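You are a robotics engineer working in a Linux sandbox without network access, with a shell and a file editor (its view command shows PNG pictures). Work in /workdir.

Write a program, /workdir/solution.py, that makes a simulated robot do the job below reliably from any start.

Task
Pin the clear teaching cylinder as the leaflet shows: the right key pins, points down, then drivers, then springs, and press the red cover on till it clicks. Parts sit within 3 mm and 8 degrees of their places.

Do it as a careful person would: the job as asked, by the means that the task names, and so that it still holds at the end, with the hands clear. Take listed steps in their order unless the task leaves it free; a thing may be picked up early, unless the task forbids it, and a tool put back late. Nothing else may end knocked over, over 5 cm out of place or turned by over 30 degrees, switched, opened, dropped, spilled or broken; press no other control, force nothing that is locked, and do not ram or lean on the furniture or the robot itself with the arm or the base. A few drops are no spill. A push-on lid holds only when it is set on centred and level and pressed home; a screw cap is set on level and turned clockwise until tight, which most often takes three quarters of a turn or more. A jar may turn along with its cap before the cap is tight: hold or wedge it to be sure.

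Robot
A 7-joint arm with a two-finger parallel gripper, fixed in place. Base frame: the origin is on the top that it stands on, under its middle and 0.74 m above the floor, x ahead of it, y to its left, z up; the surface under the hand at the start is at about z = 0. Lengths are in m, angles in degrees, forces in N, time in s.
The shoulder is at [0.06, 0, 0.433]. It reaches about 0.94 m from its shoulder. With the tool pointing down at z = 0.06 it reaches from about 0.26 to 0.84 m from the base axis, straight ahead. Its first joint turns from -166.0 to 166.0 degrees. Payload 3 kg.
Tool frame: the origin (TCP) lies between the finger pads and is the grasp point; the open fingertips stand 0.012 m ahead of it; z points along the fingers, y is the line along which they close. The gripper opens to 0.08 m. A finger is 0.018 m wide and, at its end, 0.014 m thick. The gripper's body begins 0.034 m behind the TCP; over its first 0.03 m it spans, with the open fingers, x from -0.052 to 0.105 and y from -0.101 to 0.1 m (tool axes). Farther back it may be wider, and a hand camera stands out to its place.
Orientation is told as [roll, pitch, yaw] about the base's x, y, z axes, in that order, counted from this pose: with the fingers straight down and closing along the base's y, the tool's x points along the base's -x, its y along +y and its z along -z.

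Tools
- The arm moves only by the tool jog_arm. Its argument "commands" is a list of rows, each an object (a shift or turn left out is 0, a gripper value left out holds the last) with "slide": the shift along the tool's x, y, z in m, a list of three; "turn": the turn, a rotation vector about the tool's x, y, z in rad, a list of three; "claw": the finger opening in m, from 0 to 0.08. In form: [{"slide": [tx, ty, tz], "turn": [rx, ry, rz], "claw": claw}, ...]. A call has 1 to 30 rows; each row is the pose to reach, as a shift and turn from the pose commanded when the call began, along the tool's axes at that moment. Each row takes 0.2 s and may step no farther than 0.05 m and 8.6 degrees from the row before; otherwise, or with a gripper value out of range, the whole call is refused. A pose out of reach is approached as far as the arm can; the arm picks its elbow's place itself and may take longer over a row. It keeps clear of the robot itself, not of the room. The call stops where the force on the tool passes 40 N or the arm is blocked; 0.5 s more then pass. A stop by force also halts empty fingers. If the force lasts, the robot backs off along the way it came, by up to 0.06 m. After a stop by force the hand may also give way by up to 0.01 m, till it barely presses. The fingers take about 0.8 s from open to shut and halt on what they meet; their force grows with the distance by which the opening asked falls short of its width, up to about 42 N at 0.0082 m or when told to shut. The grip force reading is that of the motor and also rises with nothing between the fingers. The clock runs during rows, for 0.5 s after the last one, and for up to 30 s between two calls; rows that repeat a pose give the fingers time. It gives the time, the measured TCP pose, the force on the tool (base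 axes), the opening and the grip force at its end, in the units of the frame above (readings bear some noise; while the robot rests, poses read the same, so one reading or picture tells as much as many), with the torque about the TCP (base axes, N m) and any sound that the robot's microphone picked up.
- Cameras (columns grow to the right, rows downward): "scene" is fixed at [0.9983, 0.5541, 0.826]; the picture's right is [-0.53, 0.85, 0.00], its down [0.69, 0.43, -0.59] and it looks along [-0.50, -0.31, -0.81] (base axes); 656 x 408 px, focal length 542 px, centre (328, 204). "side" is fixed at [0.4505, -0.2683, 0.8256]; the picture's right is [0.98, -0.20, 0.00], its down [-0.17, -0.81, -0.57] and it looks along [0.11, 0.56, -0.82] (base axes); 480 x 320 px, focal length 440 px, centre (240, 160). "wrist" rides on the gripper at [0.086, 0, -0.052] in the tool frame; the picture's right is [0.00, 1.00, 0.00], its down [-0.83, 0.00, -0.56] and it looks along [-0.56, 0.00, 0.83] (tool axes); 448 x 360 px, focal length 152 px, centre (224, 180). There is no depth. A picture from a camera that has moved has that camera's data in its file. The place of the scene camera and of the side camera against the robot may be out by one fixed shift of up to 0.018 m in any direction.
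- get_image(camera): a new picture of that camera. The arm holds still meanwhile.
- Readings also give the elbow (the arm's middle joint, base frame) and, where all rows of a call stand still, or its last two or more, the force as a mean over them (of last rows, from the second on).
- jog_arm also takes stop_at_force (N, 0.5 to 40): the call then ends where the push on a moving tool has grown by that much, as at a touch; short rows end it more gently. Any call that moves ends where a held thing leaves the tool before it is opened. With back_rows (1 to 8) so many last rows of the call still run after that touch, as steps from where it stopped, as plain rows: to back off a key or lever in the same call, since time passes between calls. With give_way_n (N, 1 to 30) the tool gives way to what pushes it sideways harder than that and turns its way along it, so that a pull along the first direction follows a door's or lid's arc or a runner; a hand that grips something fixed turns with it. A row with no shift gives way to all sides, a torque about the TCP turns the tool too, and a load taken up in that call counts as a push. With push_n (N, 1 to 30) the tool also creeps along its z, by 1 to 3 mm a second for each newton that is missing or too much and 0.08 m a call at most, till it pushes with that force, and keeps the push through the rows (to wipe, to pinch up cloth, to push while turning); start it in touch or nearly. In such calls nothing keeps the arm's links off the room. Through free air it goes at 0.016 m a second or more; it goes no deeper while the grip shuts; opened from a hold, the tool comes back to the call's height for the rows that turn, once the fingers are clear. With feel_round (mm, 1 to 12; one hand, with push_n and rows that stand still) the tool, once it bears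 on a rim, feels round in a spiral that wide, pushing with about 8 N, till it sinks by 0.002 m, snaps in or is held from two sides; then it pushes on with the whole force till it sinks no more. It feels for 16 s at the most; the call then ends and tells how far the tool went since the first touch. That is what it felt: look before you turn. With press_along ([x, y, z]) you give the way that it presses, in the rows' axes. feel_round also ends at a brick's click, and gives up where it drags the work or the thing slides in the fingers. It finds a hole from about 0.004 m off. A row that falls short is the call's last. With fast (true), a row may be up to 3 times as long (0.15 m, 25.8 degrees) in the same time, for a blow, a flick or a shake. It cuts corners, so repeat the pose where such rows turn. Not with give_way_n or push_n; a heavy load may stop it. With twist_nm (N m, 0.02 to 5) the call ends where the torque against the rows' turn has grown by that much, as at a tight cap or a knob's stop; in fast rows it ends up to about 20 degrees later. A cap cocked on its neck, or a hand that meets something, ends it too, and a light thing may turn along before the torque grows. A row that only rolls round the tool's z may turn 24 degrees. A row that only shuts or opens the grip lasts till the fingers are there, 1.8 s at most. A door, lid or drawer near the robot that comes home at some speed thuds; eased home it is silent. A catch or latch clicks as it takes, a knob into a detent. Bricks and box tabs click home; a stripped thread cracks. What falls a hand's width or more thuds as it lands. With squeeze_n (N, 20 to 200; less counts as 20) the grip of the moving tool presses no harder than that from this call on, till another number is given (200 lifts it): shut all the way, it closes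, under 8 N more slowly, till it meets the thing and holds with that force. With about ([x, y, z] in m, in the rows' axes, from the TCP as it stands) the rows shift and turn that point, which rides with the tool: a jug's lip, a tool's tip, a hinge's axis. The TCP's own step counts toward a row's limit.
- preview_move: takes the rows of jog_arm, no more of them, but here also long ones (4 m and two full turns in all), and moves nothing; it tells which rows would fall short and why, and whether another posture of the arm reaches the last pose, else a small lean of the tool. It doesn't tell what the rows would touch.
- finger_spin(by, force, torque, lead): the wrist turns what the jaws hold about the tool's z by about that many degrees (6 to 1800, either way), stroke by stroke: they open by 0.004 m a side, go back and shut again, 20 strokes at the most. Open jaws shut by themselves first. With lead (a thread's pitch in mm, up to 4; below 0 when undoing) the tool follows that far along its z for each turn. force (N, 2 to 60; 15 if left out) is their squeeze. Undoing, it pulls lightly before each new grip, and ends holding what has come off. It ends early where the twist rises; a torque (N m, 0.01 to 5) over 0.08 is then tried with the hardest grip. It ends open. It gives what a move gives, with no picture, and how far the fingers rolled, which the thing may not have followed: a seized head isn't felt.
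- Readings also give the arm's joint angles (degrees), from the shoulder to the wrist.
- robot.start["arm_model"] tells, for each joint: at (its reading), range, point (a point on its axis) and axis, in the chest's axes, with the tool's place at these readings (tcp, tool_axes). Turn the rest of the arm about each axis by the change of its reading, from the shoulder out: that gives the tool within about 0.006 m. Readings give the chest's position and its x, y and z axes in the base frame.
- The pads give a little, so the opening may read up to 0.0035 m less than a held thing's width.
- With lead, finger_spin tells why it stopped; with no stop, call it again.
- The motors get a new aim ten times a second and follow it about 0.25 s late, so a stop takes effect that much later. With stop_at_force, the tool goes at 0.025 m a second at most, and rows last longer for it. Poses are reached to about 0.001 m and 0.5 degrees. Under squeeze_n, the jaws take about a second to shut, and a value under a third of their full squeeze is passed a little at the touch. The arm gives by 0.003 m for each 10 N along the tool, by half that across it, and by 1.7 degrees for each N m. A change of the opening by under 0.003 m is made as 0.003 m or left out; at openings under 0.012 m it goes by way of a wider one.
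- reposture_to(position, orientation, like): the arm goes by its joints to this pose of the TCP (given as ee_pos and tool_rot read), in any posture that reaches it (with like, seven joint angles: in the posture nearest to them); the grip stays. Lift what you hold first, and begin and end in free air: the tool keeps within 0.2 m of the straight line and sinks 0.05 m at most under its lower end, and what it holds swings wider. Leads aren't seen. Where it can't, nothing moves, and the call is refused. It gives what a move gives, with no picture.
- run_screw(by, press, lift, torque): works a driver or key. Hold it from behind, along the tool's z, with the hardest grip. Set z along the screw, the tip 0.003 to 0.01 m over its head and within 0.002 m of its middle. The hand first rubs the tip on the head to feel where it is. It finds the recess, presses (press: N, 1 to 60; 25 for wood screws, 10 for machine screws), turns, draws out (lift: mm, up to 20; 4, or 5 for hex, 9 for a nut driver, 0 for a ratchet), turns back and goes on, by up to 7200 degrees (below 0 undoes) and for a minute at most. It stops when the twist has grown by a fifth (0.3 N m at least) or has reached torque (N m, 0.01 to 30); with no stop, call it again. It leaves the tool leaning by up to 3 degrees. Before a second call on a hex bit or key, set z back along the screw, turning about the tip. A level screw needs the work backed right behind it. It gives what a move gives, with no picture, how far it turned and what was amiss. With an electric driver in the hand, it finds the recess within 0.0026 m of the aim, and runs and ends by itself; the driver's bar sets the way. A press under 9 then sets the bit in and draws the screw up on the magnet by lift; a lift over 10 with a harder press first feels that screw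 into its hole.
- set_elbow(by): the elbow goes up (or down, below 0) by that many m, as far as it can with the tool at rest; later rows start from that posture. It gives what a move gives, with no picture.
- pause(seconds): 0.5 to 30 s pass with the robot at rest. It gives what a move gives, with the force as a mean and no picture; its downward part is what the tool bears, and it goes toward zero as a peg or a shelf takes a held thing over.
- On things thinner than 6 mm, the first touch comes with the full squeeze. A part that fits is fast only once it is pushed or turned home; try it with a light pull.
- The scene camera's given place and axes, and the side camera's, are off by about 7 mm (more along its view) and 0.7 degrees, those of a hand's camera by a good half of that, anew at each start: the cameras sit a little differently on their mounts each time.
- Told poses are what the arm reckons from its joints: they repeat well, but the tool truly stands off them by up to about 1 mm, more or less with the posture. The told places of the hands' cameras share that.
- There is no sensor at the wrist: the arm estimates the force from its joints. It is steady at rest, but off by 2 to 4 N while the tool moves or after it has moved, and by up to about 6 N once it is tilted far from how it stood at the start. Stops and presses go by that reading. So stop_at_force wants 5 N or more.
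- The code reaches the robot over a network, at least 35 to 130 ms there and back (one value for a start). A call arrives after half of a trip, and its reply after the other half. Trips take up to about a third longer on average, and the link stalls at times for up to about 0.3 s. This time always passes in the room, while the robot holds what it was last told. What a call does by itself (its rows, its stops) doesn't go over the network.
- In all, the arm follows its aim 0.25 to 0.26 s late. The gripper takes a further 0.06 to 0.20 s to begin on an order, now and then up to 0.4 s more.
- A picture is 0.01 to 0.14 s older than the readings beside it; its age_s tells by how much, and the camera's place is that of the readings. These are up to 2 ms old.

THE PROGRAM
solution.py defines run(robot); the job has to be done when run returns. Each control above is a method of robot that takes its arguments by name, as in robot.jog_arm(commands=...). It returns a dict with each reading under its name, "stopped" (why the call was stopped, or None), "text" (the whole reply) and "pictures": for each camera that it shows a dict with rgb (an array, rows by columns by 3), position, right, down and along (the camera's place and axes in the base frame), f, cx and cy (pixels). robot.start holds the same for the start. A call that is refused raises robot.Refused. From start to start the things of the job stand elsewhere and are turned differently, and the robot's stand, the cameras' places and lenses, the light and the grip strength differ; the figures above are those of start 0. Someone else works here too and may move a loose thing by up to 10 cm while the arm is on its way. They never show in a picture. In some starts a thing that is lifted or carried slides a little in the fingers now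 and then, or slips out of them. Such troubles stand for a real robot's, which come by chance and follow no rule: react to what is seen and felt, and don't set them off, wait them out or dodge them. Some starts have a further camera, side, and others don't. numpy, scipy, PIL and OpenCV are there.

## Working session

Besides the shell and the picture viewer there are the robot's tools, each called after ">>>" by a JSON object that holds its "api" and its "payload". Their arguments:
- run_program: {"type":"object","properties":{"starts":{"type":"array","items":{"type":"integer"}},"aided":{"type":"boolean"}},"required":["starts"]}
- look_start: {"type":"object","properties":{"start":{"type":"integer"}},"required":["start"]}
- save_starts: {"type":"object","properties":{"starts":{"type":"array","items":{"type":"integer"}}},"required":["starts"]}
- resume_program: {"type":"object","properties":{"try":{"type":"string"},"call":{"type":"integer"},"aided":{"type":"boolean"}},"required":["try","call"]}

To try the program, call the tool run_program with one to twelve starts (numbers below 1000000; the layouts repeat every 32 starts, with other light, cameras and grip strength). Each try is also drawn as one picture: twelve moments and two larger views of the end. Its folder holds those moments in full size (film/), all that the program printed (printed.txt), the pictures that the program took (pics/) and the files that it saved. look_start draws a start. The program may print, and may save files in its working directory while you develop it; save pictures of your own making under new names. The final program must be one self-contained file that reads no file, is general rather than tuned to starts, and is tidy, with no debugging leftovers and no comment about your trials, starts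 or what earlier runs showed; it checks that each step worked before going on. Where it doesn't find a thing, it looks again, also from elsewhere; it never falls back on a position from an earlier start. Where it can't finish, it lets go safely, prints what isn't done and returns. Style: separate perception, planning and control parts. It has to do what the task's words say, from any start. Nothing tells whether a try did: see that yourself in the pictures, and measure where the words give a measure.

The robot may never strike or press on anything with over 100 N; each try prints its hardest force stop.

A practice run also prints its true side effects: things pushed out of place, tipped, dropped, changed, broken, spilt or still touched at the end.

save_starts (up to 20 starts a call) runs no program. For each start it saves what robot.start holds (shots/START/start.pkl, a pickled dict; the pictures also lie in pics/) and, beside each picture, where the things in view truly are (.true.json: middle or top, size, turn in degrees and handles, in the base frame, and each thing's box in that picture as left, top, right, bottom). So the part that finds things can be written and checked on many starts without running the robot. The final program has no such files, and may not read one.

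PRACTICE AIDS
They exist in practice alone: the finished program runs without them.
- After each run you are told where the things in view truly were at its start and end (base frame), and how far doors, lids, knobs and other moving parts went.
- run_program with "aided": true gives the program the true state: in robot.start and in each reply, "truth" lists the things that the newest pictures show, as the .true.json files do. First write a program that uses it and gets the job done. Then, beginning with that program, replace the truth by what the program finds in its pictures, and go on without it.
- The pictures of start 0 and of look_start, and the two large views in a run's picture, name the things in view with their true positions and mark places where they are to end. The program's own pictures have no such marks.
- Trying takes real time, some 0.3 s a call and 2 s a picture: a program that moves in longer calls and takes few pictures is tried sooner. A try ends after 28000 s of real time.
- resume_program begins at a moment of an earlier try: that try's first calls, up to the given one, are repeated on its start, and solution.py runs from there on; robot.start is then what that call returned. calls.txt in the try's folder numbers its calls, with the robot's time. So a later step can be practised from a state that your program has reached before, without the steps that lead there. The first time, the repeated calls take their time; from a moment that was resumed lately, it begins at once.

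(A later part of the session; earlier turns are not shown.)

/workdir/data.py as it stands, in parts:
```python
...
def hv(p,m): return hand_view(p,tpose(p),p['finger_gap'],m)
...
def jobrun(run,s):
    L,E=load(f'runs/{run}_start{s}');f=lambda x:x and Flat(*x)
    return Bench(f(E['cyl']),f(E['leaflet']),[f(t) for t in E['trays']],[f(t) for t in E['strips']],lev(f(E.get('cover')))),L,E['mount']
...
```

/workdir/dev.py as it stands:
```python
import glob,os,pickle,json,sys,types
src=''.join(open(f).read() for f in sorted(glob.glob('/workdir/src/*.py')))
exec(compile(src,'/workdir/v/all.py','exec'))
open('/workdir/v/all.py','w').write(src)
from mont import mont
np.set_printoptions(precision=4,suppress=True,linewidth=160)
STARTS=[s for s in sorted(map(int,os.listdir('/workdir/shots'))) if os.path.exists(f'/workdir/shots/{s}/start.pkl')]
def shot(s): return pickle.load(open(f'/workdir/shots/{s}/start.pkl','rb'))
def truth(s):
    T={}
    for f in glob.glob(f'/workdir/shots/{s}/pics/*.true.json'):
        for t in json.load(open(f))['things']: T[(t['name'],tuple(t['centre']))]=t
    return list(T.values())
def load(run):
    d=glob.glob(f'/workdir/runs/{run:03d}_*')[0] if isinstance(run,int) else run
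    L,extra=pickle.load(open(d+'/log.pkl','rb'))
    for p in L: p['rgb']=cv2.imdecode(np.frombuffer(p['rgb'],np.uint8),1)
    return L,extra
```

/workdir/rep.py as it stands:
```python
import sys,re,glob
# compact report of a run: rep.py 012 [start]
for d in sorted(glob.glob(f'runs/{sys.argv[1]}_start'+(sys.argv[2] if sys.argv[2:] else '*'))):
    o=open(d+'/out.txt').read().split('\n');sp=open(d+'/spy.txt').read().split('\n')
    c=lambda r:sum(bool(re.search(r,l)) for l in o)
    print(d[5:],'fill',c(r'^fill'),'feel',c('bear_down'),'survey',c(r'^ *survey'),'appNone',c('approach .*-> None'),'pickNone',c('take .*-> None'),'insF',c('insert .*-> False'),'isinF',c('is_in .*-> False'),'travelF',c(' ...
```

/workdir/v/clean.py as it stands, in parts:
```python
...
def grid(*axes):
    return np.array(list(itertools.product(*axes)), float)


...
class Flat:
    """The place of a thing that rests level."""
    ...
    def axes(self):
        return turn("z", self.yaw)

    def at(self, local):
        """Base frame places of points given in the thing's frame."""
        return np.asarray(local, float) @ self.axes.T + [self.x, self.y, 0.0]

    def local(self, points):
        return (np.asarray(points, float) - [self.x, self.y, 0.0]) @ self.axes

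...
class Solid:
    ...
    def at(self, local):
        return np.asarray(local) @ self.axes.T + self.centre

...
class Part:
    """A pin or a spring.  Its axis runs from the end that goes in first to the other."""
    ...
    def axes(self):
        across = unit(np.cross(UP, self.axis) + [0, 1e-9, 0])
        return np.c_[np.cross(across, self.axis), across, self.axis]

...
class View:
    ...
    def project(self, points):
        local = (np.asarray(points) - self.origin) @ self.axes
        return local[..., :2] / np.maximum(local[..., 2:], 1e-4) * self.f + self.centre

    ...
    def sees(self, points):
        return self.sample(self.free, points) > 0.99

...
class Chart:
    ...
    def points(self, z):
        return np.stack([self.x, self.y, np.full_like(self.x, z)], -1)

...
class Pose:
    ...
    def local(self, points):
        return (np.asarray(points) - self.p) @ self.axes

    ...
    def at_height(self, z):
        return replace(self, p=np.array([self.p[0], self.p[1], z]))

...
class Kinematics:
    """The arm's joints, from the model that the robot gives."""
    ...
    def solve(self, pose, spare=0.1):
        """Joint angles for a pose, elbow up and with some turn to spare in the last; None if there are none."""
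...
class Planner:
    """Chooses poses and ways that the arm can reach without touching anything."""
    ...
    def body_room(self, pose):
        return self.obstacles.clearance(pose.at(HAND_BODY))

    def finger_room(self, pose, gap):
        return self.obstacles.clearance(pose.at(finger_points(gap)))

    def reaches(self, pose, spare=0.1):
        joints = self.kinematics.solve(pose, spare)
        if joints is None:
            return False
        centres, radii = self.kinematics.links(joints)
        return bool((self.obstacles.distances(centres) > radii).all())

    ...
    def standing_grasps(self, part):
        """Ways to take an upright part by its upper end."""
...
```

>>> {"api": "run_program", "payload": {"starts": [4,8,10,11,12,13,14,15], "aided": true}}

```text
start 4: the program ran to its end; ended at 448 s after 258 calls; force stops 1, the hardest at 40 N; side effects: none; picture: runs/019_start4/film.png
truly, at the start (base frame, m): green key pin middle [0.668, 0.274, 0.014], turned -55.0 degrees; brass driver pin middle [0.457, 0.086, 0.015], turned 48.0 degrees; pin spring middle [0.779, 0.258, 0.012], turned 74.0 degrees; red key pin middle [0.566, 0.18, 0.015], turned 45.0 degrees; brass driver pin middle [0.426, 0.114, 0.015], turned 48.0 degrees; pin spring middle [0.698, 0.313, 0.016], turned 45.0 degrees; purple key pin middle [0.58, 0.041, 0.017], turned 79.0 degrees; brass driver pin middle [0.394, 0.142, 0.015], turned 48.0 degrees; pin spring middle [0.668, 0.343, 0.016], turned 45.0 degrees; yellow key pin middle [0.598, 0.211, 0.017], turned 45.0 degrees; brass driver pin middle [0.363, 0.17, 0.015], turned 48.0 degrees; pin spring middle [0.639, 0.373, 0.016], turned 45.0 degrees; blue key pin middle [0.621, 0.075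, 0.016], turned -12.0 degrees; brass driver pin middle [0.332, 0.198, 0.015], turned 48.0 degrees; pin spring middle [0.561, 0.438, 0.012], turned -91.0 degrees; red spring cover middle [0.685, 0.513, 0.008], turned -153.0 degrees
truly, at the end (base frame, m): green key pin middle [0.486, 0.253, 0.067], turned -124.0 degrees; brass driver pin middle [0.501, 0.267, 0.092], turned 153.0 degrees; pin spring middle [0.779, 0.258, 0.012], turned 74.0 degrees; red key pin middle [0.501, 0.268, 0.07], turned 45.0 degrees; brass driver pin middle [0.486, 0.253, 0.092], turned 141.0 degrees; pin spring middle [0.698, 0.313, 0.016], turned 45.0 degrees; purple key pin middle [0.516, 0.282, 0.064], turned 149.0 degrees; brass driver pin middle [0.516, 0.283, 0.092], turned -17.0 degrees; pin spring middle [0.668, 0.343, 0.016], turned 45.0 degrees; yellow key pin middle [0.531, 0.297, 0.069], turned 46.0 degrees; brass driver pin middle [0.402, 0.206, 0.007], turned 140.0 degrees; pin spring middle [0.639, 0.373, 0.016], turned 45.0 degrees; blue key pin middle [0.547, 0.313, 0.066], turned 80.0 degrees; brass driver pin middle [0.531, 0.297, 0.092], turned 122.0 degrees; pin spring middle [0.561, 0.438, 0.012], turned -91.0 degrees; red spring cover middle [0.685, 0.513, 0.008], turned -153.0 degrees
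Stopped: the arm can't get to where it sees the table. Not done: driver in chamber 5, spring in chamber 1, spring in chamber 2, spring in chamber 3, spring in chamber 4, spring in chamber 5, the cover.

start 8: the program ran to its end; ended at 559 s after 342 calls; force stops 2, the hardest at 40 N; side effects: none; picture: runs/019_start8/film.png
truly, at the start (base frame, m): green key pin middle [0.616, 0.237, 0.018], turned 43.0 degrees; brass driver pin middle [0.432, 0.024, 0.015], turned 24.0 degrees; pin spring middle [0.718, 0.177, 0.012], turned -20.0 degrees; red key pin middle [0.552, 0.177, 0.015], turned 43.0 degrees; brass driver pin middle [0.415, 0.063, 0.015], turned 24.0 degrees; pin spring middle [0.698, 0.313, 0.016], turned 45.0 degrees; purple key pin middle [0.65, 0.106, 0.017], turned 96.0 degrees; brass driver pin middle [0.399, 0.101, 0.015], turned 24.0 degrees; pin spring middle [0.668, 0.343, 0.016], turned 45.0 degrees; yellow key pin middle [0.584, 0.207, 0.017], turned 43.0 degrees; brass driver pin middle [0.382, 0.14, 0.015], turned 24.0 degrees; pin spring middle [0.479, 0.365, 0.012], turned 144.0 degrees; blue key pin middle [0.561, 0.024, 0.016], turned -117.0 degrees; brass driver pin middle [0.365, 0.178, 0.015], turned 24.0 degrees; pin spring middle [0.511, 0.449, 0.012], turned -169.0 degrees; red spring cover middle [0.653, 0.513, 0.008], turned -7.0 degrees
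truly, at the end (base frame, m): green key pin middle [0.487, 0.253, 0.067], turned 27.0 degrees; brass driver pin middle [0.516, 0.283, 0.092], turned -70.0 degrees; pin spring middle [0.486, 0.253, 0.115], turned 69.0 degrees; red key pin middle [0.501, 0.268, 0.07], turned 56.0 degrees; brass driver pin middle [0.486, 0.253, 0.092], turned 128.0 degrees; pin spring middle [0.516, 0.283, 0.115], turned 119.0 degrees; purple key pin middle [0.516, 0.283, 0.064], turned -167.0 degrees; brass driver pin middle [0.501, 0.268, 0.092], turned 115.0 degrees; pin spring middle [0.502, 0.268, 0.115], turned 121.0 degrees; yellow key pin middle [0.531, 0.297, 0.069], turned 66.0 degrees; brass driver pin middle [0.546, 0.313, 0.092], turned 80.0 degrees; pin spring middle [0.545, 0.313, 0.115], turned 179.0 degrees; blue key pin middle [0.545, 0.313, 0.066], turned 167.0 degrees; brass driver pin middle [0.531, 0.298, 0.092], turned 105.0 degrees; pin spring middle [0.531, 0.298, 0.115], turned -160.0 degrees; red spring cover middle [0.516, 0.283, 0.129], turned 46.0 degrees
Done: the key pins, drivers and springs are in, and the cover has clicked.

start 10: the program ran to its end; ended at 542 s after 349 calls; force stops 0; side effects: none; picture: runs/019_start10/film.png
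truly, at the start (base frame, m): green key pin middle [0.572, 0.249, 0.018], turned 41.0 degrees; brass driver pin middle [0.369, 0.057, 0.015], turned 48.0 degrees; pin spring middle [0.765, 0.284, 0.012], turned 122.0 degrees; red key pin middle [0.505, 0.192, 0.015], turned 41.0 degrees; brass driver pin middle [0.338, 0.085, 0.015], turned 48.0 degrees; pin spring middle [0.577, 0.345, 0.016], turned 46.0 degrees; purple key pin middle [0.629, 0.156, 0.017], turned 178.0 degrees; brass driver pin middle [0.307, 0.113, 0.015], turned 48.0 degrees; pin spring middle [0.547, 0.375, 0.016], turned 46.0 degrees; yellow key pin middle [0.539, 0.221, 0.017], turned 41.0 degrees; brass driver pin middle [0.276, 0.141, 0.015], turned 48.0 degrees; pin spring middle [0.517, 0.404, 0.016], turned 46.0 degrees; blue key pin middle [0.538, 0.055, 0.016], turned 83.0 degrees; brass driver pin middle [0.375, 0.139, 0.011], turned 96.0 degrees; pin spring middle [0.48, 0.487, 0.007], turned -167.0 degrees; red spring cover middle [0.694, 0.354, 0.008], turned 151.0 degrees
truly, at the end (base frame, m): green key pin middle [0.416, 0.253, 0.067], turned 53.0 degrees; brass driver pin middle [0.43, 0.267, 0.092], turned 143.0 degrees; pin spring middle [0.431, 0.267, 0.115], turned -152.0 degrees; red key pin middle [0.43, 0.268, 0.07], turned 38.0 degrees; brass driver pin middle [0.445, 0.283, 0.092], turned 138.0 degrees; pin spring middle [0.446, 0.283, 0.115], turned 120.0 degrees; purple key pin middle [0.445, 0.282, 0.064], turned -95.0 degrees; brass driver pin middle [0.475, 0.313, 0.092], turned 104.0 degrees; pin spring middle [0.461, 0.298, 0.115], turned -40.0 degrees; yellow key pin middle [0.461, 0.297, 0.069], turned 39.0 degrees; brass driver pin middle [0.461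, 0.297, 0.092], turned 145.0 degrees; pin spring middle [0.476, 0.312, 0.115], turned 74.0 degrees; blue key pin middle [0.475, 0.312, 0.066], turned -180.0 degrees; brass driver pin middle [0.415, 0.253, 0.092], turned 165.0 degrees; pin spring middle [0.416, 0.253, 0.115], turned 147.0 degrees; red spring cover middle [0.446, 0.283, 0.128], turned 45.0 degrees
Done: the key pins, drivers and springs are in, and the cover has clicked.

start 11: the program ran to its end; ended at 682 s after 385 calls; force stops 0; side effects: none; picture: runs/019_start11/film.png
truly, at the start (base frame, m): green key pin middle [0.258, 0.545, 0.018], turned 94.0 degrees; brass driver pin middle [0.305, 0.226, 0.015], turned 87.0 degrees; pin spring middle [0.233, 0.721, 0.012], turned -142.0 degrees; red key pin middle [0.265, 0.457, 0.015], turned 94.0 degrees; brass driver pin middle [0.263, 0.228, 0.015], turned 87.0 degrees; pin spring middle [0.272, 0.615, 0.016], turned 90.0 degrees; purple key pin middle [0.381, 0.319, 0.017], turned -33.0 degrees; brass driver pin middle [0.221, 0.23, 0.015], turned 87.0 degrees; pin spring middle [0.23, 0.615, 0.016], turned 90.0 degrees; yellow key pin middle [0.261, 0.501, 0.017], turned 94.0 degrees; brass driver pin middle [0.179, 0.232, 0.015], turned 87.0 degrees; pin spring middle [0.188, 0.615, 0.016], turned 90.0 degrees; blue key pin middle [0.328, 0.328, 0.016], turned 154.0 degrees; brass driver pin middle [0.137, 0.234, 0.015], turned 87.0 degrees; pin spring middle [0.069, 0.619, 0.012], turned -106.0 degrees; red spring cover middle [0.19, 0.783, 0.008], turned 168.0 degrees
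truly, at the end (base frame, m): green key pin middle [0.165, 0.423, 0.067], turned 97.0 degrees; brass driver pin middle [0.165, 0.464, 0.092], turned 8.0 degrees; pin spring middle [0.233, 0.721, 0.012], turned -142.0 degrees; red key pin middle [0.166, 0.443, 0.07], turned 101.0 degrees; brass driver pin middle [0.165, 0.422, 0.092], turned 34.0 degrees; pin spring middle [0.272, 0.615, 0.016], turned 90.0 degrees; purple key pin middle [0.165, 0.464, 0.064], turned -106.0 degrees; brass driver pin middle [0.165, 0.444, 0.092], turned 90.0 degrees; pin spring middle [0.23, 0.615, 0.016], turned 90.0 degrees; yellow key pin middle [0.166, 0.485, 0.069], turned 99.0 degrees; brass driver pin middle [0.165, 0.486, 0.092], turned 99.0 degrees; pin spring middle [0.188, 0.615, 0.016], turned 90.0 degrees; blue key pin middle [0.165, 0.506, 0.066], turned -108.0 degrees; brass driver pin middle [0.137, 0.234, 0.015], turned 87.0 degrees; pin spring middle [0.069, 0.619, 0.012], turned -106.0 degrees; red spring cover middle [0.19, 0.783, 0.008], turned 168.0 degrees
Stopped: no driver could be put into chamber 5. Not done: driver in chamber 5, spring in chamber 1, spring in chamber 2, spring in chamber 3, spring in chamber 4, spring in chamber 5, the cover.

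start 12: the program ran to its end; ended at 523 s after 316 calls; force stops 3, the hardest at 40 N; side effects: none; picture: runs/019_start12/film.png
truly, at the start (base frame, m): green key pin middle [0.523, 0.299, 0.018], turned 45.0 degrees; brass driver pin middle [0.395, 0.089, 0.015], turned 68.0 degrees; pin spring middle [0.698, 0.33, 0.012], turned 55.0 degrees; red key pin middle [0.461, 0.237, 0.015], turned 45.0 degrees; brass driver pin middle [0.356, 0.105, 0.015], turned 68.0 degrees; pin spring middle [0.617, 0.332, 0.016], turned 51.0 degrees; purple key pin middle [0.511, 0.217, 0.021], turned 45.0 degrees; brass driver pin middle [0.317, 0.12, 0.015], turned 68.0 degrees; pin spring middle [0.585, 0.359, 0.016], turned 51.0 degrees; yellow key pin middle [0.492, 0.268, 0.017], turned 45.0 degrees; brass driver pin middle [0.278, 0.136, 0.015], turned 68.0 degrees; pin spring middle [0.552, 0.386, 0.016], turned 51.0 degrees; blue key pin middle [0.543, 0.142, 0.016], turned 123.0 degrees; brass driver pin middle [0.239, 0.152, 0.015], turned 68.0 degrees; pin spring middle [0.463, 0.507, 0.012], turned -84.0 degrees; red spring cover middle [0.617, 0.524, 0.008], turned -12.0 degrees
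truly, at the end (base frame, m): green key pin middle [0.379, 0.287, 0.067], turned 30.0 degrees; brass driver pin middle [0.38, 0.287, 0.092], turned 159.0 degrees; red key pin middle [0.394, 0.302, 0.07], turned 44.0 degrees; brass driver pin middle [0.394, 0.302, 0.092], turned 155.0 degrees; purple key pin middle [0.409, 0.316, 0.064], turned 87.0 degrees; brass driver pin middle [0.409, 0.317, 0.092], turned 148.0 degrees; yellow key pin middle [0.424, 0.332, 0.069], turned 45.0 degrees; brass driver pin middle [0.424, 0.332, 0.092], turned 65.0 degrees; blue key pin middle [0.438, 0.347, 0.066], turned -149.0 degrees; brass driver pin middle [0.438, 0.346, 0.092], turned 27.0 degrees; red spring cover middle [0.409, 0.317, 0.129], turned 45.0 degrees; teaching cylinder middle [0.394, 0.302, 0.064], turned 45.0 degrees; orange key pin middle [0.429, 0.206, 0.014], turned 45.0 degrees; pink key pin middle [0.542, 0.248, 0.023], turned 45.0 degrees; numbered pin rack middle [0.496, 0.232, 0.006], turned 45.0 degrees; spring rack middle [0.585, 0.358, 0.006], turned 51.0 degrees
Done: the key pins, drivers and springs are in, and the cover has clicked.

start 13: the program ran to its end; ended at 618 s after 379 calls; force stops 1, the hardest at 40 N; side effects: none; picture: runs/019_start13/film.png
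truly, at the start (base frame, m): green key pin middle [0.225, 0.58, 0.018], turned 86.0 degrees; brass driver pin middle [0.265, 0.322, 0.015], turned 105.0 degrees; pin spring middle [0.299, 0.706, 0.012], turned 38.0 degrees; red key pin middle [0.219, 0.493, 0.015], turned 86.0 degrees; brass driver pin middle [0.224, 0.311, 0.015], turned 105.0 degrees; pin spring middle [0.243, 0.757, 0.012], turned -112.0 degrees; purple key pin middle [0.341, 0.484, 0.017], turned 85.0 degrees; brass driver pin middle [0.184, 0.3, 0.015], turned 105.0 degrees; pin spring middle [0.158, 0.7, 0.007], turned 162.0 degrees; yellow key pin middle [0.222, 0.536, 0.017], turned 86.0 degrees; brass driver pin middle [0.143, 0.289, 0.015], turned 105.0 degrees; pin spring middle [0.122, 0.655, 0.016], turned 88.0 degrees; blue key pin middle [0.324, 0.363, 0.016], turned 66.0 degrees; brass driver pin middle [0.028, 0.434, 0.011], turned 51.0 degrees; pin spring middle [0.001, 0.67, 0.012], turned 154.0 degrees; red spring cover middle [0.153, 0.811, 0.008], turned 105.0 degrees
truly, at the end (base frame, m): green key pin middle [0.115, 0.472, 0.067], turned 94.0 degrees; brass driver pin middle [0.116, 0.514, 0.092], turned -157.0 degrees; pin spring middle [0.115, 0.535, 0.115], turned 120.0 degrees; red key pin middle [0.115, 0.494, 0.07], turned 80.0 degrees; brass driver pin middle [0.116, 0.535, 0.092], turned -166.0 degrees; pin spring middle [0.115, 0.473, 0.115], turned -38.0 degrees; purple key pin middle [0.115, 0.515, 0.064], turned 170.0 degrees; brass driver pin middle [0.115, 0.494, 0.092], turned 85.0 degrees; pin spring middle [0.115, 0.494, 0.115], turned -45.0 degrees; yellow key pin middle [0.115, 0.536, 0.069], turned 79.0 degrees; brass driver pin middle [0.115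, 0.556, 0.092], turned 22.0 degrees; pin spring middle [0.116, 0.557, 0.115], turned 20.0 degrees; blue key pin middle [0.115, 0.557, 0.066], turned 170.0 degrees; brass driver pin middle [0.115, 0.472, 0.092], turned -159.0 degrees; pin spring middle [0.116, 0.515, 0.115], turned -176.0 degrees; red spring cover middle [0.115, 0.515, 0.129], turned 90.0 degrees
Done: the key pins, drivers and springs are in, and the cover has clicked.

start 14: the program ran to its end; ended at 493 s after 317 calls; force stops 2, the hardest at 40 N; side effects: none; picture: runs/019_start14/film.png
truly, at the start (base frame, m): green key pin middle [0.566, 0.269, 0.018], turned 47.0 degrees; brass driver pin middle [0.424, 0.046, 0.015], turned 44.0 degrees; pin spring middle [0.725, 0.237, 0.012], turned -34.0 degrees; red key pin middle [0.507, 0.204, 0.015], turned 47.0 degrees; brass driver pin middle [0.395, 0.077, 0.015], turned 44.0 degrees; pin spring middle [0.685, 0.305, 0.012], turned -168.0 degrees; purple key pin middle [0.607, 0.126, 0.017], turned 116.0 degrees; brass driver pin middle [0.366, 0.107, 0.015], turned 44.0 degrees; pin spring middle [0.598, 0.343, 0.016], turned 45.0 degrees; yellow key pin middle [0.537, 0.237, 0.017], turned 47.0 degrees; brass driver pin middle [0.337, 0.137, 0.015], turned 44.0 degrees; pin spring middle [0.568, 0.373, 0.016], turned 45.0 degrees; blue key pin middle [0.549, 0.082, 0.016], turned 50.0 degrees; brass driver pin middle [0.242, 0.241, 0.011], turned -15.0 degrees; pin spring middle [0.507, 0.441, 0.007], turned -149.0 degrees; red spring cover middle [0.707, 0.368, 0.008], turned 123.0 degrees
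truly, at the end (base frame, m): green key pin middle [0.413, 0.251, 0.067], turned 59.0 degrees; brass driver pin middle [0.471, 0.311, 0.092], turned 129.0 degrees; pin spring middle [0.427, 0.266, 0.115], turned 61.0 degrees; red key pin middle [0.428, 0.266, 0.07], turned 57.0 degrees; brass driver pin middle [0.457, 0.296, 0.092], turned 134.0 degrees; purple key pin middle [0.443, 0.281, 0.064], turned -140.0 degrees; brass driver pin middle [0.427, 0.266, 0.092], turned 132.0 degrees; pin spring middle [0.457, 0.296, 0.115], turned 122.0 degrees; yellow key pin middle [0.457, 0.296, 0.069], turned 54.0 degrees; brass driver pin middle [0.443, 0.281, 0.092], turned 78.0 degrees; blue key pin middle [0.472, 0.311, 0.066], turned 146.0 degrees; brass driver pin middle [0.412, 0.252, 0.092], turned -56.0 degrees; red spring cover middle [0.443, 0.282, 0.129], turned 45.0 degrees; teaching cylinder middle [0.428, 0.267, 0.064], turned 46.0 degrees; orange key pin middle [0.477, 0.172, 0.014], turned 47.0 degrees; numbered pin rack middle [0.543, 0.201, 0.006], turned 47.0 degrees
Done: the key pins, drivers and springs are in, and the cover has clicked.

start 15: the program ran to its end; ended at 554 s after 341 calls; force stops 3, the hardest at 40 N; side effects: none; picture: runs/019_start15/film.png
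truly, at the start (base frame, m): green key pin middle [0.566, -0.323, 0.018], turned 0.0 degrees; brass driver pin middle [0.281, -0.324, 0.015], turned -12.0 degrees; pin spring middle [0.737, -0.334, 0.012], turned -87.0 degrees; red key pin middle [0.478, -0.323, 0.015], turned 0.0 degrees; brass driver pin middle [0.29, -0.283, 0.015], turned -12.0 degrees; pin spring middle [0.619, -0.355, 0.012], turned -107.0 degrees; purple key pin middle [0.5, -0.439, 0.017], turned -142.0 degrees; brass driver pin middle [0.299, -0.242, 0.015], turned -12.0 degrees; pin spring middle [0.625, -0.315, 0.012], turned -26.0 degrees; yellow key pin middle [0.522, -0.323, 0.017], turned 0.0 degrees; brass driver pin middle [0.308, -0.201, 0.015], turned -12.0 degrees; pin spring middle [0.665, -0.238, 0.016], turned 0.0 degrees; blue key pin middle [0.353, -0.409, 0.016], turned -50.0 degrees; brass driver pin middle [0.317, -0.16, 0.015], turned -12.0 degrees; pin spring middle [0.593, -0.104, 0.012], turned 153.0 degrees; red spring cover middle [0.776, -0.199, 0.008], turned 37.0 degrees
truly, at the end (base frame, m): green key pin middle [0.47, -0.215, 0.067], turned 5.0 degrees; brass driver pin middle [0.533, -0.213, 0.092], turned -78.0 degrees; pin spring middle [0.47, -0.214, 0.115], turned 5.0 degrees; red key pin middle [0.491, -0.214, 0.07], turned 2.0 degrees; brass driver pin middle [0.491, -0.214, 0.092], turned -78.0 degrees; purple key pin middle [0.512, -0.214, 0.064], turned 147.0 degrees; brass driver pin middle [0.512, -0.214, 0.092], turned -78.0 degrees; yellow key pin middle [0.533, -0.213, 0.069], turned 4.0 degrees; brass driver pin middle [0.554, -0.213, 0.092], turned -103.0 degrees; pin spring middle [0.533, -0.213, 0.115], turned -74.0 degrees; blue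 key pin middle [0.554, -0.213, 0.066], turned -124.0 degrees; brass driver pin middle [0.47, -0.214, 0.092], turned 81.0 degrees; pin spring middle [0.491, -0.214, 0.115], turned 136.0 degrees; red spring cover middle [0.512, -0.214, 0.128], turned 1.0 degrees; teaching cylinder middle [0.491, -0.214, 0.064], turned 1.0 degrees; orange key pin middle [0.434, -0.323, 0.014], turned 0.0 degrees
Done: the key pins, drivers and springs are in, and the cover has clicked.
```

```bash
cd /workdir; python3 rep.py 019; tail -22 runs/019_start4/out.txt | cut -c1-300; tail -16 runs/019_start4/spy.txt | cut -c1-330
```

```text
019_start10 fill 15 feel 6 survey 2 appNone 0 pickNone 0 insF 0 isinF 0 travelF 1 moveF 1 elbow 3 heard [('298', 'thud'), ('343', 'snap')] hard [] left ['298'] []
019_start11 fill 9 feel 4 survey 11 appNone 0 pickNone 0 insF 0 isinF 0 travelF 0 moveF 0 elbow 7 heard [] hard [] left [] []
019_start12 fill 15 feel 5 survey 1 appNone 0 pickNone 0 insF 0 isinF 0 travelF 0 moveF 0 elbow 4 heard [('310', 'snap')] hard [('3', '40')] left [] []
019_start13 fill 15 feel 5 survey 3 appNone 0 pickNone 1 insF 0 isinF 0 travelF 0 moveF 0 elbow 5 heard [('373', 'snap')] hard [('2', '40')] left [] []
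019_start14 fill 15 feel 6 survey 1 appNone 0 pickNone 0 insF 0 isinF 0 travelF 0 moveF 0 elbow 3 heard [('311', 'snap')] hard [('2', '40')] left [] []
019_start15 fill 15 feel 6 survey 2 appNone 0 pickNone 0 insF 0 isinF 0 travelF 0 moveF 1 elbow 2 heard [('333', 'snap')] hard [('3', '40')] left ['300'] []
019_start4 fill 9 feel 4 survey 2 appNone 1 pickNone 0 insF 2 isinF 0 travelF 10 moveF 11 elbow 0 heard [('76', 'thud'), ('246', 'thud')] hard [('1', '40')] left ['76', '246'] []
019_start8 fill 15 feel 4 survey 2 appNone 0 pickNone 0 insF 0 isinF 0 travelF 0 moveF 0 elbow 2 heard [('336', 'snap')] hard [('2', '40')] left [] []
 insert #245-246 driver_180^-90(-0.0 -0.0 10.5 0.60) 4 -> False
 let_go #246-248 -> None
   move #248-249 P(715.3 224.1 200.0|-35 0 0) -> False P(428.1 207.9 179.7|73 -1 -1) [-1.1, -0.4, 1.2] None
  travel #248-249 P(715.3 224.1 200.0|-35 0 0) -> False
   move #249-250 P(726.5 324.1 200.0|-28 0 0) -> False P(437.3 211.3 178.8|69 -1 -1) [-1.6, -1.2, 1.9] None
  travel #249-250 P(726.5 324.1 200.0|-28 0 0) -> False
   move #250-251 P(661.1 365.2 200.0|-22 0 0) -> False P(445.0 216.0 177.7|65 -2 -2) [-1.1, -0.3, 1.5] None
  travel #250-251 P(661.1 365.2 200.0|-22 0 0) -> False
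   move #251-252 P(558.5 324.4 200.0|-20 0 0) -> False P(448.2 220.0 178.1|62 -2 -2) [-1.4, 0.1, 1.9] None
  travel #251-252 P(558.5 324.4 200.0|-20 0 0) -> False
   move #252-253 P(478.4 223.9 200.0|-23 0 0) -> False P(450.8 219.8 179.1|51 -3 -2) [-1.4, -0.1, 1.0] None
  travel #252-253 P(478.4 223.9 200.0|-23 0 0) -> False
   move #253-254 P(465.5 120.3 200.0|-34 0 0) -> False P(454.1 186.1 184.1|23 -2 -1) [-0.5, 1.0, 0.7] None
  travel #253-254 P(465.5 120.3 200.0|-34 0 0) -> False
   move #254-255 P(528.5 78.1 200.0|-42 0 0) -> False P(461.1 173.5 185.3|16 -3 -1) [-0.2, 0.0, 1.2] None
  travel #254-255 P(528.5 78.1 200.0|-42 0 0) -> False
   move #255-256 P(633.0 122.3 200.0|-41 0 0) -> False P(470.2 169.3 184.6|12 -3 -1) [-1.1, -0.8, 1.2] None
  travel #255-256 P(633.0 122.3 200.0|-41 0 0) -> False
 tour #248-256 -> []
 let_go #256-257 -> None
 move #257-258 P(470.1 169.4 250.0|12 -4 -1) -> False P(469.2 168.7 193.8|12 -4 -1) [-0.6, -1.3, 0.9] None
stand_clear #256-258 -> None
243 jog fill/fetch/take/lower/move 429.4 [0.3631, 0.1701, 0.0255] [0.0, -0.2, 60.0] [-0.1, 0.1, 2.7] 0.0283 [36.2, 41.9, 6.3, 137.0, 105.1, -4.3, -124.3] {'stop_at_force': 8}
244 jog fill/fetch/take 431.1 [0.3631, 0.17, 0.0255] [0.0, -0.2, 60.0] [0.0, 0.0, 2.7] 0.0133 [36.2, 41.9, 6.3, 137.0, 105.2, -4.3, -124.3] {'squeeze_n': 25}
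245 jog fill/fetch/lift/move 433.2 [0.3622, 0.17, 0.18] [0.0, -0.2, 60.0] [-0.4, 0.5, 0.2] 0.0133 [-13.8, 30.6, 54.1, 138.0, 130.6, -32.8, -159.5] 
246 jog fill/insert/travel/move 434.4 [0.4108, 0.2074, 0.1792] [-0.2, -0.1, 79.7] [-1.3, 0.5, 0.8] 0.0 [10.6, 30.6, 26.2, 121.3, 155.4, -32.9, -205.1]  heard: thud stopped in row 3: the held thing left the tool; the commanded pose is now the measured one
247 jog fill/let_go 435.6 [0.411, 0.2074, 0.179] [-0.3, -0.2, 79.7] [-1.3, 0.3, 1.0] 0.0281 [10.5, 30.7, 26.4, 121.3, 155.1, -32.9, -204.9] 
248 jog fill/let_go/rise/move 436.7 [0.4108, 0.2074, 0.1802] [-0.3, -0.2, 79.7] [-1.3, 0.2, 0.5] 0.0281 [10.3, 30.6, 26.6, 121.3, 155.2, -33.0, -204.9] 
249 jog fill/tour/travel/move 438.2 [0.4281, 0.2079, 0.1797] [-0.7, -0.9, 72.7] [-1.1, -0.4, 1.2] 0.08 [16.8, 30.7, 16.7, 117.8, 164.3, -32.4, -208.3]  out of reach, approached as far as the arm can: row 2 (row 2: joint 5, 6, 7 at its end (1 
250 jog fill/tour/travel/move 439.1 [0.4373, 0.2113, 0.1788] [-1.3, -1.2, 68.9] [-1.6, -1.2, 1.9] 0.08 [18.0, 31.5, 15.4, 116.1, 164.4, -32.6, -204.6]  out of reach, approached as far as the arm can: row 1 (row 1: joint 5, 6 at its end (1 is 
251 jog fill/tour/travel/move 439.9 [0.445, 0.216, 0.1777] [-1.5, -1.7, 65.3] [-1.1, -0.3, 1.5] 0.08 [18.6, 32.4, 14.8, 114.4, 164.9, -32.8, -201.7]  out of reach, approached as far as the arm can: row 1 (row 1: joint 5, 6 at its end (1 is 
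252 jog fill/tour/travel/move 440.8 [0.4482, 0.22, 0.1781] [-1.6, -2.2, 61.8] [-1.4, 0.1, 1.9] 0.08 [19.0, 32.6, 14.6, 113.7, 164.8, -32.7, -198.0]  out of reach, approached as far as the arm can: row 1 (row 1: joint 5, 6 at its end (1 is 
253 jog fill/tour/travel/move 442.0 [0.4508, 0.2198, 0.1791] [-1.6, -2.6, 51.3] [-1.4, -0.1, 1.0] 0.08 [19.5, 32.6, 14.0, 113.5, 164.9, -32.7, -187.4]  out of reach, approached as far as the arm can: row 2 (row 2: joint 5, 6 at its end (1 is 
254 jog fill/tour/travel/move 443.6 [0.4541, 0.1861, 0.1841] [-1.1, -2.5, 22.9] [-0.5, 1.0, 0.7] 0.08 [16.2, 30.6, 13.4, 116.1, 164.8, -32.5, -162.5]  out of reach, approached as far as the arm can: row 5 (row 5: joint 5, 6 at its end (1 is 
255 jog fill/tour/travel/move 444.7 [0.4611, 0.1735, 0.1853] [-1.0, -2.6, 15.6] [-0.2, 0.0, 1.2] 0.08 [14.6, 30.7, 13.2, 115.7, 164.8, -32.9, -157.1]  out of reach, approached as far as the arm can: row 2 (row 2: joint 5, 6 at its end (1 is 
256 jog fill/tour/travel/move 445.6 [0.4702, 0.1693, 0.1846] [-0.8, -3.4, 11.8] [-1.1, -0.8, 1.2] 0.08 [14.1, 31.0, 12.7, 114.9, 164.9, -32.4, -154.3]  out of reach, approached as far as the arm can: row 1 (row 1: joint 5, 6 at its end (1 is 
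257 jog stand_clear/let_go/rise/move 446.6 [0.4701, 0.1694, 0.1847] [-0.8, -3.5, 11.9] [-1.1, -0.9, 1.2] 0.08 [14.1, 31.0, 12.7, 114.9, 164.8, -32.4, -154.3] 
258 jog stand_clear/move 447.5 [0.4692, 0.1687, 0.1938] [-0.9, -4.2, 11.9] [-0.6, -1.3, 0.9] 0.08 [13.8, 29.4, 13.2, 115.9, 164.5, -32.4, -153.8]  out of reach, approached as far as the arm can: row 1 (row 1: joint 5, 6 at its end (1 is 
```

```bash
cd /workdir && grep -n "survey" runs/019_start11/out.txt | head -3 | cut -c1-400; grep -v check_cyl runs/019_start11/out.txt | grep -A14 "driver 3 -> None" | cut -c1-250; python3 - <<'EOF'
from data import *
B,L,m=jobrun('019',11);K=Kinematics(shot(11));q=Part('driver',np.array([.137,.234,.015]));B.parts=[q];P=Planner(K,B,q)
print(B.cylinder,B.cylinder.local(q.centre))
import collections;N=collections.Counter()
for o in P.standing_grasps(q):
    pose=o.pose
    if o.gap<.025 or o.cost>.9: continue
    r=(P.finger_room(pose,o.gap)>.0008,P.body_room(pose)>.002,K.solve(pose) is not None,P.reaches(pose),P.reaches(pose.at_height(.18)));N[r]+=1
print(N)
EOF
```

```text
4: survey #30-30 [12] -> None F(164.8 465.3 90.0) S(188.2 780.0 8.0|0.0 0.0 161.4) 1 2 blue(327.9 328.2 15.5 0.67) green(258.1 545.4 18.0 0.49) red(264.2 458.4 15.0 0.53) purple(381.5 319.0 17.0 0.62) orange(267.6 413.9 13.5 0.46) driver(179.3 232.4 15.0 0.46) driver(263.1 228.4 15.0 0.47) yellow(261.0 503.2 16.5 0.37) pink(310.5 527.0 22.5 0.23) driver(137.3 234.4 15.0 0.44) green_-34^37(-167.3 9
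93: survey #229-229 [7] -> None F(164.4 465.3 90.1) S(189.7 780.4 8.0|0.0 0.0 168.8) 1 2 orange(265.1 416.2 9.5 0.33) pink(307.5 525.0 18.5 0.30) spring(272.6 615.8 16.0 0.73) spring(230.2 615.7 16.0 0.71) spring(188.2 615.4 16.0 0.67) spring(69.1 619.7 12.0 0.65) spring(231.8 721.0 12.0 0.65)
98: survey #249-249 [8] -> None F(164.4 465.3 90.1) S(188.3 777.4 8.0|0.0 0.0 176.0) 1 2 orange(267.7 412.7 13.5 0.45) driver(137.3 234.8 15.0 0.45) pink(310.6 527.0 22.5 0.27) spring(271.5 615.4 16.0 0.69) spring(231.9 721.0 12.0 0.66) spring(68.5 619.0 12.0 0.65) spring(229.5 615.3 16.0 0.62) spring(188.2 615.3 16.0 0.59)
fill #172-212 driver 3 -> None
  choose #212-212 driver 4 -> None
 fetch #212-212 driver 4 -> None
 let_go #212-213 -> None
 tour #213-229 -> [7]
 survey #229-229 [7] -> None F(164.4 465.3 90.1) S(189.7 780.4 8.0|0.0 0.0 168.8) 1 2 orange(265.1 416.2 9.5 0.33) pink(307.5 525.0 18.5 0.30) spring(272.6 615.8 16.0 0.73) spring(230.2 615.7 16.0 0.71) spring(188.2 615.4 16.0 0.67) spring(69.1 619.7
  choose #229-229 driver 4 -> None
 fetch #229-229 driver 4 -> None
 let_go #229-230 -> None
 tour #230-249 -> [8]
 survey #249-249 [8] -> None F(164.4 465.3 90.1) S(188.3 777.4 8.0|0.0 0.0 176.0) 1 2 orange(267.7 412.7 13.5 0.45) driver(137.3 234.8 15.0 0.45) pink(310.6 527.0 22.5 0.27) spring(271.5 615.4 16.0 0.69) spring(231.9 721.0 12.0 0.66) spring(68.5 619.
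  choose #249-249 driver 4 -> None
 fetch #249-249 driver 4 -> None
 let_go #249-250 -> None
 tour #250-266 -> [8]
Flat(x=np.float64(0.16437681024676074), y=np.float64(0.465342350272669), yaw=np.float64(1.5718028817498855)) [-0.2313  0.0276  0.015 ]
Counter({(np.False_, np.False_, True, True, False): 251, (np.False_, np.False_, False, False, False): 129})
```

```bash
cd /workdir && sed -n '222,245p' runs/019_start4/spy.txt | grep -v img | sed 's/\[[-0-9., ]*\] \(0\.[0-9]* \[\)/\1/' | cut -c1-220; ls runs/019_start11/ runs/019_start11/film | head -30; python3 - <<'EOF'
from data import *
for s in (11,4,13,1,0,5):
    st=shot(s);m=st['arm_model'];print(s,st['chest position'],np.round(Kinematics(st).points[[0,1]],3).tolist(),m['range'] if s==11 else '')
ims=[cv2.resize(shot(s)['pictures']['scene']['rgb'],(656,408)) for s in (11,13,4,5)]
cv2.imwrite('v/ph.png',np.concatenate([np.concatenate(ims[:2],1),np.concatenate(ims[2:],1)])[...,::-1])
EOF
```

```text
222 jog fill/fetch/approach/travel/rise/move 396.3 [0.385, 0.2659, 0.1801] [-0.1, 0.2, 52.3] 0.0283 [75.7, 12.8, -32.2, 151.3, 20.8, 19.1, -28.0] 
223 jog fill/fetch/approach/travel/move 397.8 [0.3317, 0.197, 0.1798] [-0.1, 0.2, 52.4] 0.0283 [78.1, 1.9, -40.4, 166.9, 5.4, 11.8, -20.1] 
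224 jog fill/fetch/approach/travel/move 399.4 [0.3324, 0.198, 0.0607] [0.0, -0.1, 52.5] 0.0283 [31.5, 33.3, 15.5, 152.9, 58.1, -10.0, -65.7] 
226 jog fill/fetch/take/lower/move 402.7 [0.332, 0.1984, 0.0256] [0.0, -0.1, 52.5] 0.0283 [23.1, 43.0, 21.9, 148.7, 57.5, -17.5, -69.3] {'stop_at_force': 8}
227 jog fill/fetch/take 404.2 [0.3321, 0.1984, 0.0256] [0.0, -0.1, 52.5] 0.0133 [23.1, 43.0, 21.9, 148.7, 57.5, -17.5, -69.3] {'squeeze_n': 25}
228 jog fill/fetch/lift/move 406.4 [0.3322, 0.1986, 0.1803] [0.0, -0.1, 52.5] 0.0133 [84.3, 2.2, -46.0, 166.8, 8.3, 11.7, -22.2] 
229 jog fill/insert/travel/move 409.5 [0.531, 0.2986, 0.179] [0.1, -0.2, 135.0] 0.0133 [54.5, 27.7, -21.0, 124.7, 19.3, 30.8, -116.0] 
231 jog fill/insert/lower/move 412.3 [0.531, 0.2976, 0.1534] [0.1, -0.2, 134.9] 0.0133 [52.7, 31.1, -18.8, 123.9, 21.0, 28.2, -117.2] {'stop_at_force': 7}
232 jog fill/insert/lower/move 415.1 [0.5312, 0.2981, 0.1413] [0.1, -0.2, 134.9] 0.0133 [51.9, 32.7, -17.8, 123.4, 21.6, 27.0, -117.6] {'stop_at_force': 5}
233 jog fill/insert/release 416.7 [0.5311, 0.2981, 0.1413] [0.1, -0.2, 134.9] 0.0215 [51.9, 32.7, -17.8, 123.4, 21.6, 27.0, -117.6] 
234 jog fill/insert/release/rise/move 417.7 [0.5304, 0.2989, 0.1803] [0.1, -0.1, 134.9] 0.0215 [53.5, 27.3, -20.0, 124.8, 18.2, 30.7, -115.1] 
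236 jog fill/fetch/approach/travel/move 420.9 [0.407, 0.2434, 0.1792] [-0.4, -0.2, 60.0] 0.0283 [78.6, 14.9, -38.0, 150.5, 27.3, 19.4, -44.5] 
237 jog fill/fetch/approach/travel/move 421.9 [0.4064, 0.2447, 0.1598] [0.1, -0.3, 60.1] 0.0283 [73.9, 18.4, -32.1, 149.1, 33.8, 17.8, -49.5] 
239 jog fill/fetch/approach/travel/rise/move 423.1 [0.406, 0.2443, 0.1798] [0.1, 0.1, 60.0] 0.0283 [78.1, 14.6, -37.7, 150.3, 26.7, 20.2, -44.0] 
240 jog fill/fetch/approach/travel/move 424.5 [0.3638, 0.1696, 0.1804] [0.1, 0.0, 60.0] 0.0283 [79.6, 4.2, -46.7, 164.6, 14.1, 13.0, -40.8] 
241 jog fill/fetch/approach/travel/move 426.1 [0.3641, 0.1702, 0.0603] [0.1, 0.1, 60.0] 0.0283 [36.9, 33.3, 5.8, 147.8, 75.3, -3.2, -93.5] 
243 jog fill/fetch/take/lower/move 429.4 [0.3631, 0.1701, 0.0255] [0.0, -0.2, 60.0] 0.0283 [36.2, 41.9, 6.3, 137.0, 105.1, -4.3, -124.3] {'stop_at_force': 8}
244 jog fill/fetch/take 431.1 [0.3631, 0.17, 0.0255] [0.0, -0.2, 60.0] 0.0133 [36.2, 41.9, 6.3, 137.0, 105.2, -4.3, -124.3] {'squeeze_n': 25}
245 jog fill/fetch/lift/move 433.2 [0.3622, 0.17, 0.18] [0.0, -0.2, 60.0] 0.0133 [-13.8, 30.6, 54.1, 138.0, 130.6, -32.8, -159.5] 
runs/019_start11/:
calls.txt
film
film.png
log.pkl
out.txt
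pics
printed.txt
solution.py
spy.txt

runs/019_start11/film:
00_0s.png
01_31s.png
02_68s.png
03_94s.png
04_120s.png
05_154s.png
06_206s.png
07_258s.png
08_329s.png
09_433s.png
10_557s.png
11_682s.png
11 [-0.0002, -0.0, 0.4331] [[0.06, -0.0, 0.433], [0.06, -0.0, 0.433]] [[-164.0, 164.0], [-99.0, 99.0], [-164.0, 164.0], [6.0, 174.0], [-164.0, 164.0], [-33.0, 179.0], [-209.0, 119.0]]
4 [0.0001, 0.0001, 0.433] [[0.06, 0.0, 0.433], [0.06, 0.0, 0.433]] 
13 [-0.0, 0.0001, 0.433] [[0.06, 0.0, 0.433], [0.06, 0.0, 0.433]] 
1 [-0.0001, -0.0, 0.4329] [[0.06, 0.0, 0.433], [0.06, 0.0, 0.433]] 
0 [-0.0001, -0.0002, 0.4331] [[0.06, -0.0, 0.433], [0.06, -0.0, 0.433]] 
5 [-0.0, -0.0, 0.4331] [[0.06, 0.0, 0.433], [0.06, 0.0, 0.433]] 
```

View /workdir/v/ph.png

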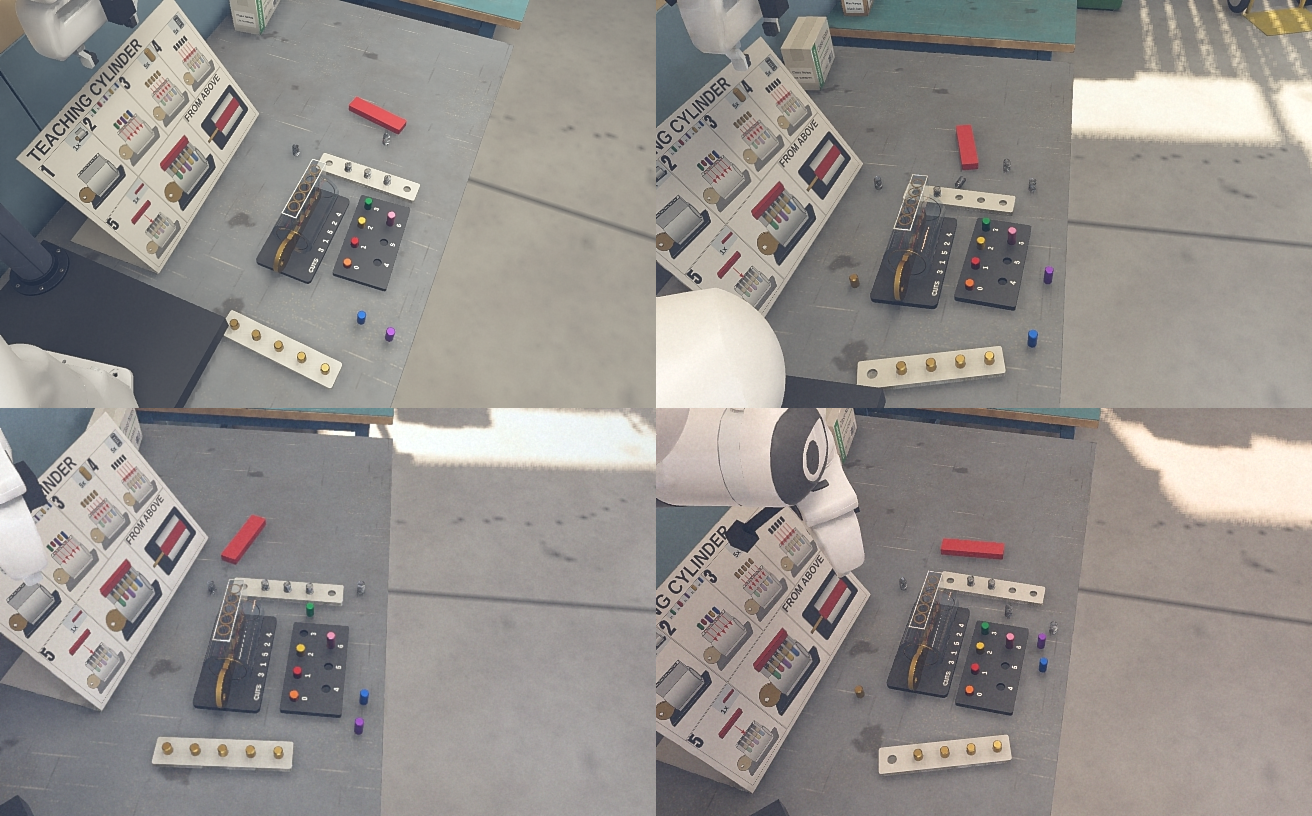

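```bash
cd /workdir && cat > t72.py <<'EOF'
from data import *
B,L,m=jobrun('019',11)
W=[p for p in L if p['cam']=='wrist'];V=[hv(p,m) for p in W]
c=np.array([.1,.15,.1]);idx=[i for i,v in enumerate(V) if v.sees(c)[0]]
idx.sort(key=lambda i:np.linalg.norm(V[i].origin-c));pick=[]
for i in idx:
    if all(np.linalg.norm(V[i].origin-V[j].origin)>.07 for j in pick): pick.append(i)
pick=pick[:4];print([(i,V[i].origin.round(3)) for i in pick]);ims=[]
box=Flat(-.03,.04,0).at(grid((-.195,.195),(-.205,.205),(0,.11)))
for i in pick:
    v=V[i];im=cv2.resize(np.clip(255*(v.rgb/255)**.6,0,255).astype(np.uint8),None,fx=1.6,fy=1.6,interpolation=cv2.INTER_CUBIC)
    for a,b in itertools.combinations(box,2):
        if (a!=b).sum()==1:
            P=a+np.linspace(0,1,60)[:,None]*(b-a);P=P[(P-v.origin)@v.axes[:,2]>.03]
            for x,y in v.project(P)*1.6:
                if abs(x)<2000 and abs(y)<2000: cv2.circle(im,(int(x),int(y)),1,(255,0,255),-1)
    ims.append(im)
cv2.imwrite('v/ph.png',np.concatenate([np.concatenate(ims[:2],1),np.concatenate(ims[2:],1)])[...,::-1])
EOF
python3 t72.py
```

```text
[(46, array([0.168, 0.234, 0.17 ])), (101, array([0.112, 0.209, 0.359])), (15, array([0.262, 0.422, 0.226]))]Traceback (most recent call last):
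  File "/workdir/t72.py", line 18, in <module>
    cv2.imwrite('v/ph.png',np.concatenate([np.concatenate(ims[:2],1),np.concatenate(ims[2:],1)])[...,::-1])
                           ~~~~~~~~~~~~~~^^^^^^^^^^^^^^^^^^^^^^^^^^^^^^^^^^^^^^^^^^^^^^^^^^^^^^^
ValueError: all the input array dimensions except for the concatenation axis must match exactly, but along dimension 1, the array at index 0 has size 1434 and the array at index 1 has size 717
```

View /workdir/v/ph.png

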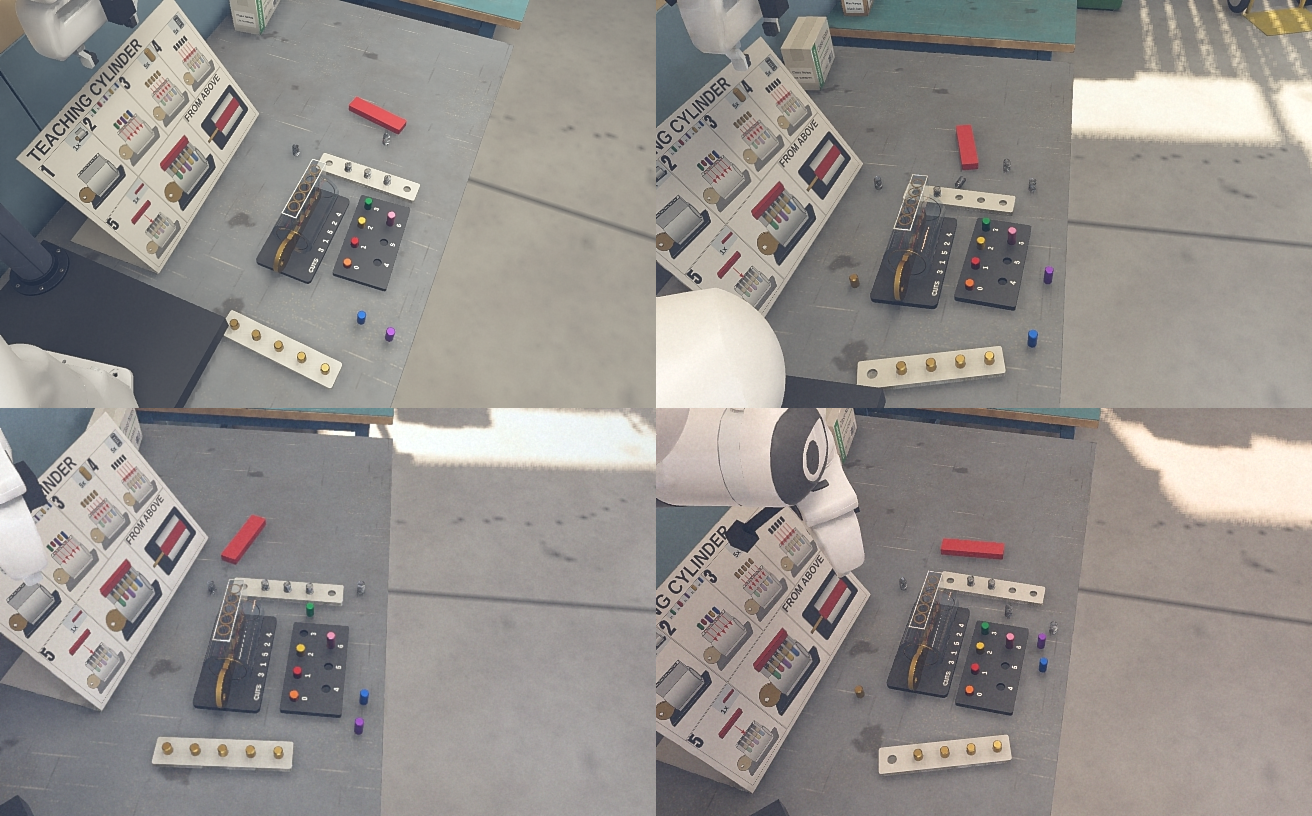

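```bash
cd /workdir && sed -i 's/c=np.array(\[.1,.15,.1\])/c=np.array([.14,.22,.05])/; s/>.07 for j in pick/>.09 for j in pick/' t72.py && python3 t72.py
```

```text
[(34, array([0.213, 0.163, 0.131])), (46, array([0.168, 0.234, 0.17 ])), (38, array([0.325, 0.23 , 0.095])), (9, array([0.191, 0.216, 0.258]))]
```

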